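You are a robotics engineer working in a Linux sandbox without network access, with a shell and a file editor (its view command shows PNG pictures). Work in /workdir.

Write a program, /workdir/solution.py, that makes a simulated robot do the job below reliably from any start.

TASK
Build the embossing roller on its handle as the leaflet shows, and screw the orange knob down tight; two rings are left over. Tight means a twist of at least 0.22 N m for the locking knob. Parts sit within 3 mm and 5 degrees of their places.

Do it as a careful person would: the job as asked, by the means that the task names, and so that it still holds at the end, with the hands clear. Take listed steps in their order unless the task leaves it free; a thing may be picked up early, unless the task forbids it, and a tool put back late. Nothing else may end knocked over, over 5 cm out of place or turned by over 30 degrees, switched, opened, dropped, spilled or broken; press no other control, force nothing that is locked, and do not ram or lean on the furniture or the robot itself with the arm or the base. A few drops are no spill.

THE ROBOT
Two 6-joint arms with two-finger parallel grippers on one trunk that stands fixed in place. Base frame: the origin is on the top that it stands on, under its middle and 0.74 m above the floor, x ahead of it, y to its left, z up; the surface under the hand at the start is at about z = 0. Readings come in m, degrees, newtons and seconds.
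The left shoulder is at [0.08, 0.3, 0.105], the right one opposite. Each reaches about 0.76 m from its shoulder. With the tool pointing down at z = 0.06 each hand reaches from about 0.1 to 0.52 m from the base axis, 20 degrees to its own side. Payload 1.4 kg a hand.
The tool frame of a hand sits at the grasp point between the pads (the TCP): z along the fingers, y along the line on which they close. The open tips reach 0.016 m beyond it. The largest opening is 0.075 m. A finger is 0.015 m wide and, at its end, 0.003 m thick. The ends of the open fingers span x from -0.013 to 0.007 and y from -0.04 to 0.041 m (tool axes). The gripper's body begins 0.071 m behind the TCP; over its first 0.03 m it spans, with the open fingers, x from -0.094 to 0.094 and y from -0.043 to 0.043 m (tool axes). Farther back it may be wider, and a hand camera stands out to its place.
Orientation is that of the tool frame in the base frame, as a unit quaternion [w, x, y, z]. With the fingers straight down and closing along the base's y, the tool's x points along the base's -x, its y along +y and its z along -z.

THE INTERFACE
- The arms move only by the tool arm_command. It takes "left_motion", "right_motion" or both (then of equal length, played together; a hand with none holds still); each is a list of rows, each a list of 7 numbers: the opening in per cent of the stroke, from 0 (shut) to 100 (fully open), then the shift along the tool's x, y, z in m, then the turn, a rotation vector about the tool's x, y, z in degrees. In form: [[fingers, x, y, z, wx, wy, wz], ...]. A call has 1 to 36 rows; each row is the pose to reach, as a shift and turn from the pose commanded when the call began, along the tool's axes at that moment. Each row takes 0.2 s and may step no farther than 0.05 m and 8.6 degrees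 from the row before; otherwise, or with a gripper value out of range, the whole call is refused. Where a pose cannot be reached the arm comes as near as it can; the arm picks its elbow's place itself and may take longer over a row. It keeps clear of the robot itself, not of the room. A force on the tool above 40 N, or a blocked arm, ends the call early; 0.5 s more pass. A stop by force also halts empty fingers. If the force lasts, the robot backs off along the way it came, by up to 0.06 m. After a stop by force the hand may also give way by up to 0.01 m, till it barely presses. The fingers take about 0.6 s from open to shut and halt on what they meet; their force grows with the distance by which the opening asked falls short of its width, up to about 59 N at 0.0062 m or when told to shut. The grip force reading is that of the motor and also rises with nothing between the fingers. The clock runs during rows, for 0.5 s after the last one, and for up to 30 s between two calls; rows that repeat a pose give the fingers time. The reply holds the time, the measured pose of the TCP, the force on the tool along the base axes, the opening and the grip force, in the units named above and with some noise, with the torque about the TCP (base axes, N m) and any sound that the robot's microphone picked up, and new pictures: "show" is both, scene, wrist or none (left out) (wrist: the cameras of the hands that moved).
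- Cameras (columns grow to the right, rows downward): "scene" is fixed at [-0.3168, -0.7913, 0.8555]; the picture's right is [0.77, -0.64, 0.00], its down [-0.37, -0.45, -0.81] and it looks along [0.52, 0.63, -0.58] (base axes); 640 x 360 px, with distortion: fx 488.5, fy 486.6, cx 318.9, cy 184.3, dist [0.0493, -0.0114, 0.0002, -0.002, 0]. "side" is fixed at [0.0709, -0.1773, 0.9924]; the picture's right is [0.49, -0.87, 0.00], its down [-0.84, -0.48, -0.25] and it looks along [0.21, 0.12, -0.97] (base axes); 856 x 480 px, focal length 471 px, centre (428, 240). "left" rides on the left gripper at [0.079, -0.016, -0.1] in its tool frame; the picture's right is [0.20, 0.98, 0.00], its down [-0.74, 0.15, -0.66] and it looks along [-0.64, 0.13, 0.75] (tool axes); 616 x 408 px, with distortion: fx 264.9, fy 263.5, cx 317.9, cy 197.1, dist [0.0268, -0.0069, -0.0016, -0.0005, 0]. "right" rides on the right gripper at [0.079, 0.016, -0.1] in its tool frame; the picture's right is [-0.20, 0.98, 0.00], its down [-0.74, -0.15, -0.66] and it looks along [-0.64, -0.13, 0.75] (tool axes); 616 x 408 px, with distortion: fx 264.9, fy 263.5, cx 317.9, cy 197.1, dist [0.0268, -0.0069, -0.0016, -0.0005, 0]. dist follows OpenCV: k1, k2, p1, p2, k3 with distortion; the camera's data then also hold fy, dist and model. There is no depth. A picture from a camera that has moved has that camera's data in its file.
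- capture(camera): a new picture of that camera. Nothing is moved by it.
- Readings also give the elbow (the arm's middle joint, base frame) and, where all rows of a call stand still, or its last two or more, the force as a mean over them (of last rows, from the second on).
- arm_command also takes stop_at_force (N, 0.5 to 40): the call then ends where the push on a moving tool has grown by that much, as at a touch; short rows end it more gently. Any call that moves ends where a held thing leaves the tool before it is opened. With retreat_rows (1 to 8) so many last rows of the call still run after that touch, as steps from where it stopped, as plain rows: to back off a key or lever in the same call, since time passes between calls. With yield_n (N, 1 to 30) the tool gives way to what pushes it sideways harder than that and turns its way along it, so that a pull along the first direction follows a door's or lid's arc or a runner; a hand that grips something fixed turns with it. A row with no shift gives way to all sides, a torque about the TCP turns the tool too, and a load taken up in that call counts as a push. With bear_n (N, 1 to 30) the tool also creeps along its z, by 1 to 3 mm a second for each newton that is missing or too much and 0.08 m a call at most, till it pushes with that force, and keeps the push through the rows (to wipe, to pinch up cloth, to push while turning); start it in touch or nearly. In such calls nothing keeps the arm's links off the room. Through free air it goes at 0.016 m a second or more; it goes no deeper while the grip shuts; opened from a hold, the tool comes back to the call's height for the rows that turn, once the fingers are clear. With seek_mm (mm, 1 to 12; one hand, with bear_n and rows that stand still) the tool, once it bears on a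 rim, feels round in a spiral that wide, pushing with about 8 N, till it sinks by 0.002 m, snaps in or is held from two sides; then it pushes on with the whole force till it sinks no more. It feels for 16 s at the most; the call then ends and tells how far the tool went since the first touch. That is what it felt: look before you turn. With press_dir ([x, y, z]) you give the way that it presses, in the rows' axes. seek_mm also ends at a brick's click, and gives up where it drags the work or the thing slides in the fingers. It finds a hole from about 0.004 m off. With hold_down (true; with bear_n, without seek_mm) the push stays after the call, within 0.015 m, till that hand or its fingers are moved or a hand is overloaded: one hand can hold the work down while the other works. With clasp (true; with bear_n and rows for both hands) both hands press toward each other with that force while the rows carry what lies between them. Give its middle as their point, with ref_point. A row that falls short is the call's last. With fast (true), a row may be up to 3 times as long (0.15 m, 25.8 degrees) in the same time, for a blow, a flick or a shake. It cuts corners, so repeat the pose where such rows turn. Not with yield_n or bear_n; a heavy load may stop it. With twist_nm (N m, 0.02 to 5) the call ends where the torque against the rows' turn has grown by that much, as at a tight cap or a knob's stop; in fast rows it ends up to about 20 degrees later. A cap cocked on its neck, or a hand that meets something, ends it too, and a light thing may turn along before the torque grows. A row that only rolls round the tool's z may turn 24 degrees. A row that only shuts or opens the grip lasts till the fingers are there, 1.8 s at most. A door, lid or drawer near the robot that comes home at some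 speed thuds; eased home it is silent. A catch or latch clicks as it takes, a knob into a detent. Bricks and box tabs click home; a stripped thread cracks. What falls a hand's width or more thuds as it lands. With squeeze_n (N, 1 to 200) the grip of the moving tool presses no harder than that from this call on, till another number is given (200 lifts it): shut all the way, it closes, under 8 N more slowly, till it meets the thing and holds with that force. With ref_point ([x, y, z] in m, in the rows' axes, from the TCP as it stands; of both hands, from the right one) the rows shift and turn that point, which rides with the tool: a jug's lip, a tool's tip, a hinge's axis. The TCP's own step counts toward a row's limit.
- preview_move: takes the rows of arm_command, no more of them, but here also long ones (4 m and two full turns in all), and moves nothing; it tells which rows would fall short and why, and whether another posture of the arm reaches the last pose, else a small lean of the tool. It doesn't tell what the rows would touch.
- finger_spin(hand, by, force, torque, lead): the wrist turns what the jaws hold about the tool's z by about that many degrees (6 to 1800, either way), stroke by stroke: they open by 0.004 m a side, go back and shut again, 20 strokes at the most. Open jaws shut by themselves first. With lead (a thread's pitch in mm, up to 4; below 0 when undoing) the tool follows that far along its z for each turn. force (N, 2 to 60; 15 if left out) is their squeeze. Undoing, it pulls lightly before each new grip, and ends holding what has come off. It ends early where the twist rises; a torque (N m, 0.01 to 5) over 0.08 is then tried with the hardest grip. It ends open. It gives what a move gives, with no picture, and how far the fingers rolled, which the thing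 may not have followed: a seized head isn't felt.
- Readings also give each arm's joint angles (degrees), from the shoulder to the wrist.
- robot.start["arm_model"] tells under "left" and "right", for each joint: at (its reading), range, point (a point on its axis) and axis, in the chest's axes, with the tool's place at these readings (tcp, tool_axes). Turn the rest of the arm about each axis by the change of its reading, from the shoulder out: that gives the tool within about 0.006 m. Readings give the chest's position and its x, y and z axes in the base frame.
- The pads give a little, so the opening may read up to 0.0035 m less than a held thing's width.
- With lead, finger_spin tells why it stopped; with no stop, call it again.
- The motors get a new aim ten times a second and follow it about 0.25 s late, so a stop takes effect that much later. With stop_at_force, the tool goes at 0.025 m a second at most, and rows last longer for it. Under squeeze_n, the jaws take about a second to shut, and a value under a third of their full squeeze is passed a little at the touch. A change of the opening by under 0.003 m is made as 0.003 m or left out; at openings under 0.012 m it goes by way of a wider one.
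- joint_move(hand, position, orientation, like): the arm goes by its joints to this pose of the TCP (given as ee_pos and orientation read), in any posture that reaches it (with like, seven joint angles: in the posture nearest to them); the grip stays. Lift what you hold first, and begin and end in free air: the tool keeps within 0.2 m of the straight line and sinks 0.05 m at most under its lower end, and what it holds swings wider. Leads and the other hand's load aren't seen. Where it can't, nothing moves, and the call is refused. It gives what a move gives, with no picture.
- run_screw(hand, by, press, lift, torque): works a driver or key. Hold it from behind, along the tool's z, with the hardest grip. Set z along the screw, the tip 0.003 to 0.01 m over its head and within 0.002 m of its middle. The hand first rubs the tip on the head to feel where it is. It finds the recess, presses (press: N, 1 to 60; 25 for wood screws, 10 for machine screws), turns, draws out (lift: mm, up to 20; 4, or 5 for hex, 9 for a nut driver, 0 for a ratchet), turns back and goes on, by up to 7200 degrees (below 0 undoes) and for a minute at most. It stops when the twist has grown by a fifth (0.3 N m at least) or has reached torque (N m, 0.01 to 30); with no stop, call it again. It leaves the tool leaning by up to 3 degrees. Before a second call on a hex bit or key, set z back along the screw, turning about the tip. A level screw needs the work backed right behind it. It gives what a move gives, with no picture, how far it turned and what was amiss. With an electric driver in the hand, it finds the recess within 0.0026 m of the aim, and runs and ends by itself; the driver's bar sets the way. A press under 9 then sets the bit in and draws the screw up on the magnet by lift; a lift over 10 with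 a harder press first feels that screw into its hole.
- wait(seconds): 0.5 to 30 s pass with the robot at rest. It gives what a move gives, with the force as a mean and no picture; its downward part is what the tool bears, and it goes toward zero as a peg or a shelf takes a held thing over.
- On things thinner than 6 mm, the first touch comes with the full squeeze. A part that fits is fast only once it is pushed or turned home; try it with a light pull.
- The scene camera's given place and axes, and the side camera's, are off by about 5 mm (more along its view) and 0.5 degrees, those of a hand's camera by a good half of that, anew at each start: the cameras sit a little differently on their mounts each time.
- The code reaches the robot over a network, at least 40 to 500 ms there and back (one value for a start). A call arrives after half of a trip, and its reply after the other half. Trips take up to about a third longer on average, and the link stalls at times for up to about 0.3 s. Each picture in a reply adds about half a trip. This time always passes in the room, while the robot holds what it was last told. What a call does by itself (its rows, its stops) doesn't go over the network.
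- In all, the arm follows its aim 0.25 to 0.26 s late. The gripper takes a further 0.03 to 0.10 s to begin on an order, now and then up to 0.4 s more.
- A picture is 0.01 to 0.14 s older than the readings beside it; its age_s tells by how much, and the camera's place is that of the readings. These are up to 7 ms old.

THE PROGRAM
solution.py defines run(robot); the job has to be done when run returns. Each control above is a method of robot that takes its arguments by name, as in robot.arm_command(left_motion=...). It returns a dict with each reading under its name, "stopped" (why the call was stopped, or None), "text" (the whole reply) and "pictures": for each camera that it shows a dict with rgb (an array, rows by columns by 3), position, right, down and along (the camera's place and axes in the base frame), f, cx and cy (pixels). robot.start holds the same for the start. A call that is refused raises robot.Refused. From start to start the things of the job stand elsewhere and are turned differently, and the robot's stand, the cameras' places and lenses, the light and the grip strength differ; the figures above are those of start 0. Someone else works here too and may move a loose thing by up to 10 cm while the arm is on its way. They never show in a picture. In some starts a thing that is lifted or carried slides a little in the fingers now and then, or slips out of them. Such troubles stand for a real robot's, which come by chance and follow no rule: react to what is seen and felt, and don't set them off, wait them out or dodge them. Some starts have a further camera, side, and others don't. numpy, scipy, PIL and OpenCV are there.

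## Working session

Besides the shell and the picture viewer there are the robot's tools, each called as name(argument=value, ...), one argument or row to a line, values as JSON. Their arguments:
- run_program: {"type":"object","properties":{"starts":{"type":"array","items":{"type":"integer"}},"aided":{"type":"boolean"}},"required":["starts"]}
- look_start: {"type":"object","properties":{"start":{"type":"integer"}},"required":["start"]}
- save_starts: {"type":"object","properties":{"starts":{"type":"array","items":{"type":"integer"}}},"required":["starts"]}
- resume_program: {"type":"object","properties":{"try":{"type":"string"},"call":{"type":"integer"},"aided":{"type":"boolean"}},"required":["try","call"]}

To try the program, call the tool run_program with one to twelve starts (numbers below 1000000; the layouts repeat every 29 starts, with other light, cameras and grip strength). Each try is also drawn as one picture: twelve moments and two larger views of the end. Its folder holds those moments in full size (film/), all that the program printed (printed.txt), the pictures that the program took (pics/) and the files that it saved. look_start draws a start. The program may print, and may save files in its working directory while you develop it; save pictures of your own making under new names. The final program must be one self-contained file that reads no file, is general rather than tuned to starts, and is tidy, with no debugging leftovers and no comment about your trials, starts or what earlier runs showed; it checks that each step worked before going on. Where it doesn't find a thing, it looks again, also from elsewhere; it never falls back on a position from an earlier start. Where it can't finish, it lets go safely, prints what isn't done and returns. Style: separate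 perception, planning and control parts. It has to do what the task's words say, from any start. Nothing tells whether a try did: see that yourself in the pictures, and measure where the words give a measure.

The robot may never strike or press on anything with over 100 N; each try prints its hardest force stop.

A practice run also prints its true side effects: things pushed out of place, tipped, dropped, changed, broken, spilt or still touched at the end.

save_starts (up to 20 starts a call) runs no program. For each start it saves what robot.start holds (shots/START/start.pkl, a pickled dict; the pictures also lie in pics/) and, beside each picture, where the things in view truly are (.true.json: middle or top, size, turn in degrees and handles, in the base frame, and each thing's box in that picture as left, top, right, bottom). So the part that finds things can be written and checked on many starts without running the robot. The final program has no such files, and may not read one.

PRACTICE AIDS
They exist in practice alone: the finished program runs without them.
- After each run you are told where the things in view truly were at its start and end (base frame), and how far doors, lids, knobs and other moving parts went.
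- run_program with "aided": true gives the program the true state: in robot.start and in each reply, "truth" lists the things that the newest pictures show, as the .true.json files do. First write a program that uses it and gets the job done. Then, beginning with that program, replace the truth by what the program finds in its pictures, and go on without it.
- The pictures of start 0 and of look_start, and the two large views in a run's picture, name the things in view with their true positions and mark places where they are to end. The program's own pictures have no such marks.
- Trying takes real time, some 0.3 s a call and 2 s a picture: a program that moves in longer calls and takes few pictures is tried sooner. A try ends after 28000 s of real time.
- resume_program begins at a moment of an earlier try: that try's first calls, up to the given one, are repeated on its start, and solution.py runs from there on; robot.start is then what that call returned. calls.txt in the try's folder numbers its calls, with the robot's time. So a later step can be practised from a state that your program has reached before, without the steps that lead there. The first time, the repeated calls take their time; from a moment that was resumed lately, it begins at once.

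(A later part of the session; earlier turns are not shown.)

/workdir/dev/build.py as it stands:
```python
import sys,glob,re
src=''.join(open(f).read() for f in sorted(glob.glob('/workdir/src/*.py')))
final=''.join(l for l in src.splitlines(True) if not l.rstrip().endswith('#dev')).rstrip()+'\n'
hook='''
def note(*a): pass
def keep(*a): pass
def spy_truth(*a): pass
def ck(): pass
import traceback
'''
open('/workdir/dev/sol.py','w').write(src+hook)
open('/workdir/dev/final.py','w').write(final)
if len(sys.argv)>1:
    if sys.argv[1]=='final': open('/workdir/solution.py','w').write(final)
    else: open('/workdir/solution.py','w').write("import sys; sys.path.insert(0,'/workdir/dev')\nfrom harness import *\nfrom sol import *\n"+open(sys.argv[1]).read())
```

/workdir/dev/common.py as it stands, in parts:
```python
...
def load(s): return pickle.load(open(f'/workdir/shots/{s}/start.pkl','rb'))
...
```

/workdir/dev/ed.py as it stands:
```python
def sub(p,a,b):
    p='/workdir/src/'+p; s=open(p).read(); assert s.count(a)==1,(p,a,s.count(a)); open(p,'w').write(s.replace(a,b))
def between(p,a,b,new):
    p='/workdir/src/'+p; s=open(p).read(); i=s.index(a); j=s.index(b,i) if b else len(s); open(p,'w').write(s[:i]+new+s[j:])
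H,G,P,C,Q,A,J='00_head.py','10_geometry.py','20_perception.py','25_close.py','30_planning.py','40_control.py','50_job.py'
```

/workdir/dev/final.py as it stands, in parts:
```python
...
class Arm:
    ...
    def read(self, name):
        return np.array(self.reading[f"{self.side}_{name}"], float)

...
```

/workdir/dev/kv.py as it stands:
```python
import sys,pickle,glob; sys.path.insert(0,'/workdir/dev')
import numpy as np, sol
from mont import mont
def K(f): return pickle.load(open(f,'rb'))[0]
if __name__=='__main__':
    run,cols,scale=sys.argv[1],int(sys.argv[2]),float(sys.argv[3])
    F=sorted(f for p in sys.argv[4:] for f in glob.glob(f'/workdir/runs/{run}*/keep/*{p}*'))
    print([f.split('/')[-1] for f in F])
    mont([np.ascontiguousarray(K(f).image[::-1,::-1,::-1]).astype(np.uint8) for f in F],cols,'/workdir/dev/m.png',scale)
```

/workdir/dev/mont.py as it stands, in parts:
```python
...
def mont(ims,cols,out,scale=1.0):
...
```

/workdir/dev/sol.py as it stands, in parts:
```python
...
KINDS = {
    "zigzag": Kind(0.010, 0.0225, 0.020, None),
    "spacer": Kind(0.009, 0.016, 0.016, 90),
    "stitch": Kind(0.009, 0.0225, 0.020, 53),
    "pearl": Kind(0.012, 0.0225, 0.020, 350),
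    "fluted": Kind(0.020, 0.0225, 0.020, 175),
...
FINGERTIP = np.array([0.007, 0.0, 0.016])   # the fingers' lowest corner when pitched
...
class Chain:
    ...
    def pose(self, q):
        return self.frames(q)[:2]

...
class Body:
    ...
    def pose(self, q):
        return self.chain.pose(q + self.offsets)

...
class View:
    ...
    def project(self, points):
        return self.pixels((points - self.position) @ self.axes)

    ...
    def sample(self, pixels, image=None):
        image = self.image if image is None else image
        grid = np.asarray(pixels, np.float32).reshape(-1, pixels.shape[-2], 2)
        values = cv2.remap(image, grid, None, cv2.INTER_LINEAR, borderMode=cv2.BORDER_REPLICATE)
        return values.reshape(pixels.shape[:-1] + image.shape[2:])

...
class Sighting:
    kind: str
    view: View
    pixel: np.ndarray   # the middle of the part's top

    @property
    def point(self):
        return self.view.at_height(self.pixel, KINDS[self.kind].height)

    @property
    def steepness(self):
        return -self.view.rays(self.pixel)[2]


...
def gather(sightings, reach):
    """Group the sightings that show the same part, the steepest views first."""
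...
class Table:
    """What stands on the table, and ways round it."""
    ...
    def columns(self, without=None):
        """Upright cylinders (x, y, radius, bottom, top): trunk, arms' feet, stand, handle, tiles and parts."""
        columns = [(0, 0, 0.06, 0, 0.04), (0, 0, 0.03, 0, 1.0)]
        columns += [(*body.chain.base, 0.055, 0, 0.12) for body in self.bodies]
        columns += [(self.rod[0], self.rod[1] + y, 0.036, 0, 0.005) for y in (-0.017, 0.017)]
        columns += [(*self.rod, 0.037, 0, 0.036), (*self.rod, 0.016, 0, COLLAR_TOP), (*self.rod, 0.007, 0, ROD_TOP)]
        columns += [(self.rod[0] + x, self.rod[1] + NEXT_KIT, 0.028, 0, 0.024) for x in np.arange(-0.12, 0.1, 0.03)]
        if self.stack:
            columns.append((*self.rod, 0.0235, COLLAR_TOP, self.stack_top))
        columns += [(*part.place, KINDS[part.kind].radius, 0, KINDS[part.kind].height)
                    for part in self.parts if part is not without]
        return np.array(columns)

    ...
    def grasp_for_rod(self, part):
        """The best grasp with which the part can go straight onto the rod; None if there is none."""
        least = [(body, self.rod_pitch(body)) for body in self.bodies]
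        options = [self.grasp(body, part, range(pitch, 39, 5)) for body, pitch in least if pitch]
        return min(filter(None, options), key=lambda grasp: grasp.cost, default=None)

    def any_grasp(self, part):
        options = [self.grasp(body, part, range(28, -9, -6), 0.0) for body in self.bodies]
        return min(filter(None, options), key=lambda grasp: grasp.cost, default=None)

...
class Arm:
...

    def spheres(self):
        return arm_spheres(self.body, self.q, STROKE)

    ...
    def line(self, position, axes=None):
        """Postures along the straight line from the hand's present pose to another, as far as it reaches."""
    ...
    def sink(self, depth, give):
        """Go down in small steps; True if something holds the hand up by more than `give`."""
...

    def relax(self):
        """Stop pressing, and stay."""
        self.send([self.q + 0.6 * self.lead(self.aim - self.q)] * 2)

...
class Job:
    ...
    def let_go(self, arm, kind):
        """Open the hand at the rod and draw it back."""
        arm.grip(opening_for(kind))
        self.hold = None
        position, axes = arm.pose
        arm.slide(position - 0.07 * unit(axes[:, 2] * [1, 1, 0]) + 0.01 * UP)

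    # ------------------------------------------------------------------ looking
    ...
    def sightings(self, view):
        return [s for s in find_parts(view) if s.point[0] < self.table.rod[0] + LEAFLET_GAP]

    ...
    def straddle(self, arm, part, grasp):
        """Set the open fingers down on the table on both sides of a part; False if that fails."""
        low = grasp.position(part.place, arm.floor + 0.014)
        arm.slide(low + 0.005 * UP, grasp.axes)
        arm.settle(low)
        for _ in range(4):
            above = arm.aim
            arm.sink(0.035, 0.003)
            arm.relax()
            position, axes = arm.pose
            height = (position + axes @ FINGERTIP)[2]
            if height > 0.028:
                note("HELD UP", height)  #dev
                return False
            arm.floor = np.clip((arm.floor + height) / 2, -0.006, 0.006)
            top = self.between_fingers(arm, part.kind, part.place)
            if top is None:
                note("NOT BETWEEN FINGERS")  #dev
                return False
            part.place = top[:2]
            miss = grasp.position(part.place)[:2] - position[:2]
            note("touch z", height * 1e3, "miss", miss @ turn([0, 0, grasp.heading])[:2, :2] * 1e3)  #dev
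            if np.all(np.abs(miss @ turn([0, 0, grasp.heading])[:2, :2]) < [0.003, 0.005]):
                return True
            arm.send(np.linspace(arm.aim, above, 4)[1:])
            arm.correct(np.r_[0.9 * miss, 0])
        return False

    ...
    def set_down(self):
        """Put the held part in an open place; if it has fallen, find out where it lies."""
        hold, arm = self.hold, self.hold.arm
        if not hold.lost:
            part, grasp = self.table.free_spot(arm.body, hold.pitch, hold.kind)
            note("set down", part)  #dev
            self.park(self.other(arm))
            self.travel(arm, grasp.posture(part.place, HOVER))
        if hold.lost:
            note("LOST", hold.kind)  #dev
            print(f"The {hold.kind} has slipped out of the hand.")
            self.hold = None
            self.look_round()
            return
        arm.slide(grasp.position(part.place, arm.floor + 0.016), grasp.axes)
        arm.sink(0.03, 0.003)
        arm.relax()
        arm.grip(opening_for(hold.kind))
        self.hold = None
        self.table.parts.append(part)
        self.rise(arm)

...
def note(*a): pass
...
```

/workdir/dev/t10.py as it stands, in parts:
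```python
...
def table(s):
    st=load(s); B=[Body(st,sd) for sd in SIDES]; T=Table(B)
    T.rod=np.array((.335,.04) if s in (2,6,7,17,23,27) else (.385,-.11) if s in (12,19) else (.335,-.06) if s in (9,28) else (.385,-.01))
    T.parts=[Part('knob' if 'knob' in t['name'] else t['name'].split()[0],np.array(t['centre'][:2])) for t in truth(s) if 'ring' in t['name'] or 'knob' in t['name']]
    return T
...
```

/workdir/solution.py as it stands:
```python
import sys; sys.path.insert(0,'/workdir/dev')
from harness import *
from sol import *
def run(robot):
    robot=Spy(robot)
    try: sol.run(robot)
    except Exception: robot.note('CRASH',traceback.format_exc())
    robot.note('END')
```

View /workdir/dev/m.png

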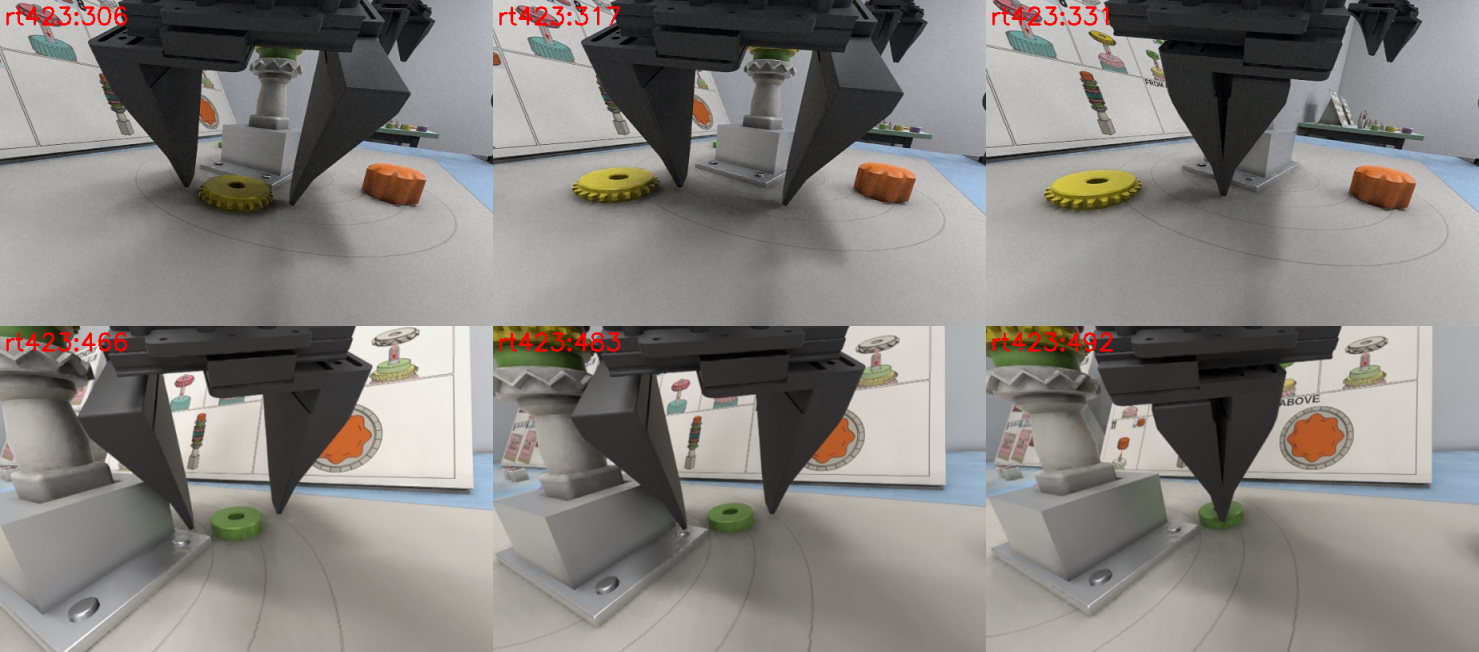

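```bash
cd /workdir/dev; grep -n "^def gather" -A16 ../src/20_perception.py; cat > z22.py <<'EOF'
from kv import *
from sol import *
import cv2
sol.note=lambda *a:None
# top-down view of the plate
ims=[]
for r,n,rod in (('032_start423',466,None),('032_start423',335,None),('032_start423',456,None)):
    v=K(glob.glob(f'/workdir/runs/{r}/keep/{n:04d}_*')[0]); job=pickle.load(open(sorted(glob.glob(f'/workdir/runs/{r}/ck_*'))[0],'rb')); rod=job.table.rod
    g=np.arange(-.07,.07,.0003); P=np.stack([*np.meshgrid(rod[0]-g,rod[1]-g,indexing='ij'),np.full((len(g),)*2,.003)],-1)
    im=np.ascontiguousarray(v.sample(v.project(P))[...,::-1]).clip(0,255).astype(np.uint8)
    for t in np.arange(-.06,.061,.02):
        k=int((t+.07)/.0003); cv2.line(im,(k,0),(k,999),(0,0,255),1); cv2.line(im,(0,k),(999,k),(0,0,255),1)
    ims.append(im)
mont(ims,3,'m.png',1)
for r in ('032_start429','031_start415','031_start407'):
    views=K(glob.glob(f'/workdir/runs/{r}/keep/*survey*')[0]); job=pickle.load(open(sorted(glob.glob(f'/workdir/runs/{r}/ck_*'))[0],'rb'))
    print(r,[(g[0].kind,len(g),g[0].point[:2].round(3).tolist(),round(float(g[0].steepness),2)) for g in gather([s for v in views for s in job.sightings(v)],0.02) if g[0].kind in('zigzag','pearl')])
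EOF
python3 z22.py
```

```text
192:def gather(sightings, reach):
193-    """Group the sightings that show the same part, the steepest views first."""
194-    groups = []
195-    for sighting in sorted(sightings, key=lambda s: -s.steepness):
196-        point = sighting.point
197-        near = [(np.linalg.norm(point - middle), i) for i, (middle, group) in enumerate(groups)
198-                if group[0].kind == sighting.kind and all(s.view is not sighting.view for s in group)]
199-        if near and min(near)[0] < reach / sighting.steepness:
200-            groups[min(near)[1]][1].append(sighting)
201-        else:
202-            groups.append((point, [sighting]))
203-    return [group for _, group in groups]
204-
205-
206-def calibrate(bodies, views):
207-    """Fit both arms' joint offsets and cameras so that all views agree on the rings; False if too few show."""
208-    tips = {}
032_start429 [('zigzag', 4, [0.199, 0.231], 0.98), ('pearl', 3, [0.14, -0.133], 0.96), ('pearl', 9, [0.305, 0.266], 0.88), ('zigzag', 7, [0.221, -0.096], 0.86)]
031_start415 [('zigzag', 3, [0.241, 0.187], 0.94), ('pearl', 2, [0.134, -0.093], 0.93), ('zigzag', 3, [0.222, -0.118], 0.9), ('pearl', 5, [0.327, 0.061], 0.85), ('pearl', 4, [0.313, 0.099], 0.68), ('zigzag', 6, [0.231, -0.183], 0.64), ('zigzag', 5, [0.232, 0.229], 0.59), ('pearl', 1, [0.149, -0.171], 0.52)]
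031_start407 [('zigzag', 7, [0.277, -0.109], 0.95), ('zigzag', 7, [0.199, 0.131], 0.93), ('pearl', 4, [0.213, 0.002], 0.87), ('pearl', 4, [0.199, -0.034], 0.85), ('pearl', 5, [0.433, 0.276], 0.82), ('pearl', 4, [0.463, 0.185], 0.77), ('zigzag', 5, [0.267, -0.154], 0.66), ('pearl', 1, [0.436, 0.151], 0.55), ('pearl', 1, [0.487, 0.153], 0.54), ('pearl', 3, [0.461, -0.302], 0.45)]
```

View /workdir/dev/m.png

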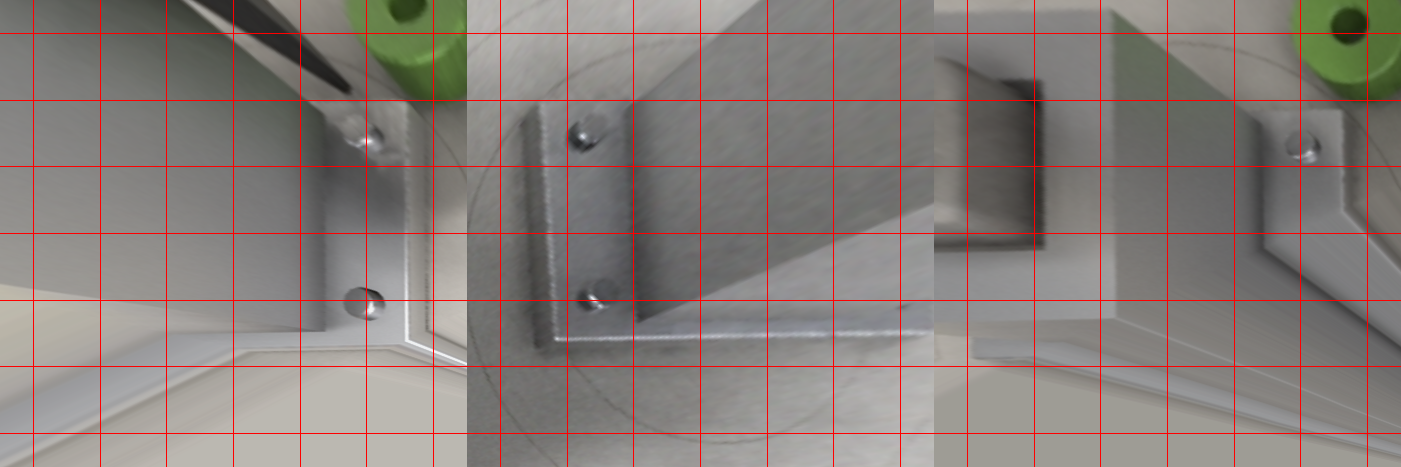

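```bash
cd /workdir/dev; cp sol.py sol_032.py; cat > e_15.py <<'EOF'
from ed import *
sub(Q,'''        columns += [(*self.rod, 0.037, 0, 0.036)''','''        columns += [(*(self.rod + [x, y]), 0.015, 0, 0.007) for x in (-0.023, 0.023) for y in (-0.037, 0.037)]
        columns += [(*self.rod, 0.037, 0, 0.036)''')
sub(J,'''            arm.sink(0.035, 0.003)
            arm.relax()
            position, axes = arm.pose
            height = (position + axes @ FINGERTIP)[2]
''','''            arm.touch_down()
            position, height = arm.pose[0], arm.tip_height
''')
sub(J,'''        arm.sink(0.03, 0.003)
        arm.relax()
''','''        arm.touch_down()
''')
sub(J,'''        position, axes = arm.pose
        level = (position + axes @ FINGERTIP)[2] + KINDS[kind].height
''','''        level = arm.tip_height + KINDS[kind].height
''')
sub(A,'''    def relax(self):''','''    def touch_down(self):
        """Set the fingertips on the table; a halt well above it may be a joint that sticks, so push once more."""
        self.sink(0.035, 0.003)
        if self.tip_height > self.floor + 0.005:
            note("second sink", self.tip_height, self.floor)  #dev
            self.sink(0.025, 0.003)
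        self.relax()

    def relax(self):''')
sub(A,'''    def spheres(self):''','''    @property
    def tip_height(self):
        position, axes = self.pose
        return (position + axes @ FINGERTIP)[2]

    def spheres(self):''')
EOF
python3 e_15.py; python3 build.py; cat > z23.py <<'EOF'
from kv import *
import sol, sol_032
for d in sorted(glob.glob('/workdir/runs/03[12]*')):
    f=min(glob.glob(d+'/ck_*'),key=lambda f:int(f.split('ck_')[1][:-4])); T=pickle.load(open(f,'rb')).table
    O=sol_032.Table(T.bodies); O.rod,O.parts=T.rod,T.parts
    out=[]
    for p in T.parts:
        if np.linalg.norm(p.place-T.rod)<0.11:
            c=[None if g is None else round(float(g.cost),1) for t in (O,T) for g in (t.grasp_for_rod(p),t.any_grasp(p))]
            if c[:2]!=c[2:]: out.append((p.kind,((p.place-T.rod)*1e3).round().tolist(),c))
    if out: print(d[-3:],out)
EOF
time python3 z23.py
```

```text
408 [('pearl', [-65.0, -11.0], [1.0, 1.6, 1.3, 1.8])]
415 [('knob', [58.0, -47.0], [3.5, 1.8, None, 1.8])]
416 [('stitch', [33.0, 99.0], [0.3, 0.3, 0.5, 0.5])]
417 [('fluted', [73.0, 33.0], [4.2, 1.9, None, 1.9])]
423 [('spacer', [81.0, -54.0], [0.3, 0.3, 0.5, 0.4])]
426 [('spacer', [50.0, -58.0], [2.9, 2.0, 3.4, 2.0])]
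real	2m56.898s
user	2m56.241s
sys	0m0.068s
```

```bash
cd /workdir/dev; python3 build.py final; cp ../solution.py solution_033.py; cd ..; wc -l solution.py; awk 'length>120' solution.py; grep -nE "note\(|keep\(|spy|#dev|traceback|open\(|pickle|truth" solution.py; python3 -m pyflakes solution.py 2>&1 | head; python3 - <<'EOF'
import re,ast
s=open('/workdir/solution.py').read(); t=ast.parse(s)
names={n.name for n in ast.walk(t) if isinstance(n,(ast.FunctionDef,ast.ClassDef))}|{x.id for n in t.body if isinstance(n,ast.Assign) for x in n.targets if isinstance(x,ast.Name)}
print([n for n in names if len(re.findall(r'\b'+n+r'\b',s))<2])
EOF
sed -n '/- the knob$/,/- in all$/p' solution.py
```

```text
1553 solution.py
python3.13: No module named pyflakes
['run']
    # ----------------------------------------------------------------- the knob

    def start_thread(self):
        """Give the seated knob half a stroke while pressing it lightly onto the thread."""
        hold, arm, foot = self.hold, self.hold.arm, self.hold.foot()
        self.park(self.other(arm))
        turning, middle = self.table.sweep(arm.body, foot[:2], foot[2] - PRESS - 0.001, hold.pitch)
        arm.follow(turning[middle:])
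        self.hold, self.knob = None, Knob(arm, hold.pitch, hold.width, foot[:2], foot[2] - 0.001, foot[2] - 0.005)

    def return_to_knob(self):
        """Bring the open fingers back down on both sides of the knob on the rod."""
        knob, arm = self.knob, self.knob.arm
        grasp = Grasp(arm.body, arm.body.chain.heading(knob.place), knob.pitch, 0.0)
        self.park(self.other(arm))
        arm.opening = STROKE
        self.travel(arm, grasp.posture(knob.place, ROD_TOP + 0.028))
        arm.slide(grasp.position(knob.place, knob.level), grasp.axes)

    def regrip(self, turning, start, squeeze):
        """Open, swing to a posture of the sweep and shut; returns how much wider than the knob the grip is."""
        arm = self.knob.arm
        raised = np.array([arm.shifted(posture, PRESS * UP) for posture in turning])
        arm.grip(opening_for("knob"))
        at = np.linalg.norm(raised - arm.q, axis=1).argmin()
        arm.swing(raised[[*range(at, start + 3), *range(max(at, start + 3), start - 1, -1)]])
        target = arm.body.pose(raised[start])[0]
        if np.abs(target - arm.pose[0]).max() > 0.003:
            arm.grip(STROKE)
            arm.correct(np.zeros(3))
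            arm.correct(target - arm.pose[0])
        return arm.grip(0, squeeze_n=squeeze) - self.knob.width

    def tighten(self, postures):
        """Turn the firmly held knob on in small steps; True once the twist is there."""
        arm, twists = self.knob.arm, []
        for before, posture in zip(postures, postures[1:]):
            arm.send([posture + arm.lead(10 * (posture - before))] * 3)
            twists.append(arm.twist)
            if arm.width < self.knob.width - 0.003 or (len(twists) > 5 and arm.twist < LOOSE):
                break
            if arm.twist > TIGHT or sum(twist > 0.7 * TIGHT for twist in twists) > 5:
                self.twist = max(twists)
                return True
        return False

    def screw_down(self):
        """Turn the knob in strokes about the rod, and tighten it in the sweep's middle, where the hand is surest."""
        knob, arm = self.knob, self.knob.arm
        snug, misses = False, 0
        for _ in range(MOST_STROKES):
            turning, middle = self.table.sweep(arm.body, knob.place, knob.level - PRESS, knob.pitch)
            start = middle - 4 if snug else min(4 * misses, middle - 4)
            excess = self.regrip(turning, start, FULL_GRIP if snug else TURNING_GRIP)
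            if excess > 0.0015:
                knob.level = knob.lowest = knob.level + 0.002
            elif excess < -0.003:
                misses += 1
                if misses > 5:
                    break
            elif not snug:
                snug = bool(arm.swing(turning[start:], twist_nm=LOOSE)) or arm.twist > LOOSE
                knob.level = max(knob.level - 0.0004, knob.lowest)
            elif self.tighten(turning[start:]):
                break
            else:
                snug = arm.twist > LOOSE or arm.width < knob.width - 0.003
        arm.relax()
        self.let_go(arm, "knob")

    def lock(self):
        """Bring the knob onto the rod, screw it tight, and see that it bears on the rings."""
        seat = np.r_[self.table.rod, self.table.stack_top]
        for _ in range(6):
            if self.knob:
                self.return_to_knob()
            else:
                self.fetch("knob")
                if not self.seat():
                    self.put_back()
                    continue
                self.start_thread()
            self.screw_down()
            gaps = []
            for view in self.close_ups([self.knob.arm, self.other(self.knob.arm)]):
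                gaps.append(knob_gap(view, seat))
                if self.twist and gaps[-1] is not None and gaps[-1] < KNOB_DOWN:
                    return
            if self.twist:
                raise Unfinished("the knob is tight, but it is not seen to be down on the rings")
            if all(gap is None for gap in gaps):
                print("The knob has come off the rod.")
                self.knob = None
        raise Unfinished("the knob could not be screwed tight")

    # ------------------------------------------------------------------- in all
```

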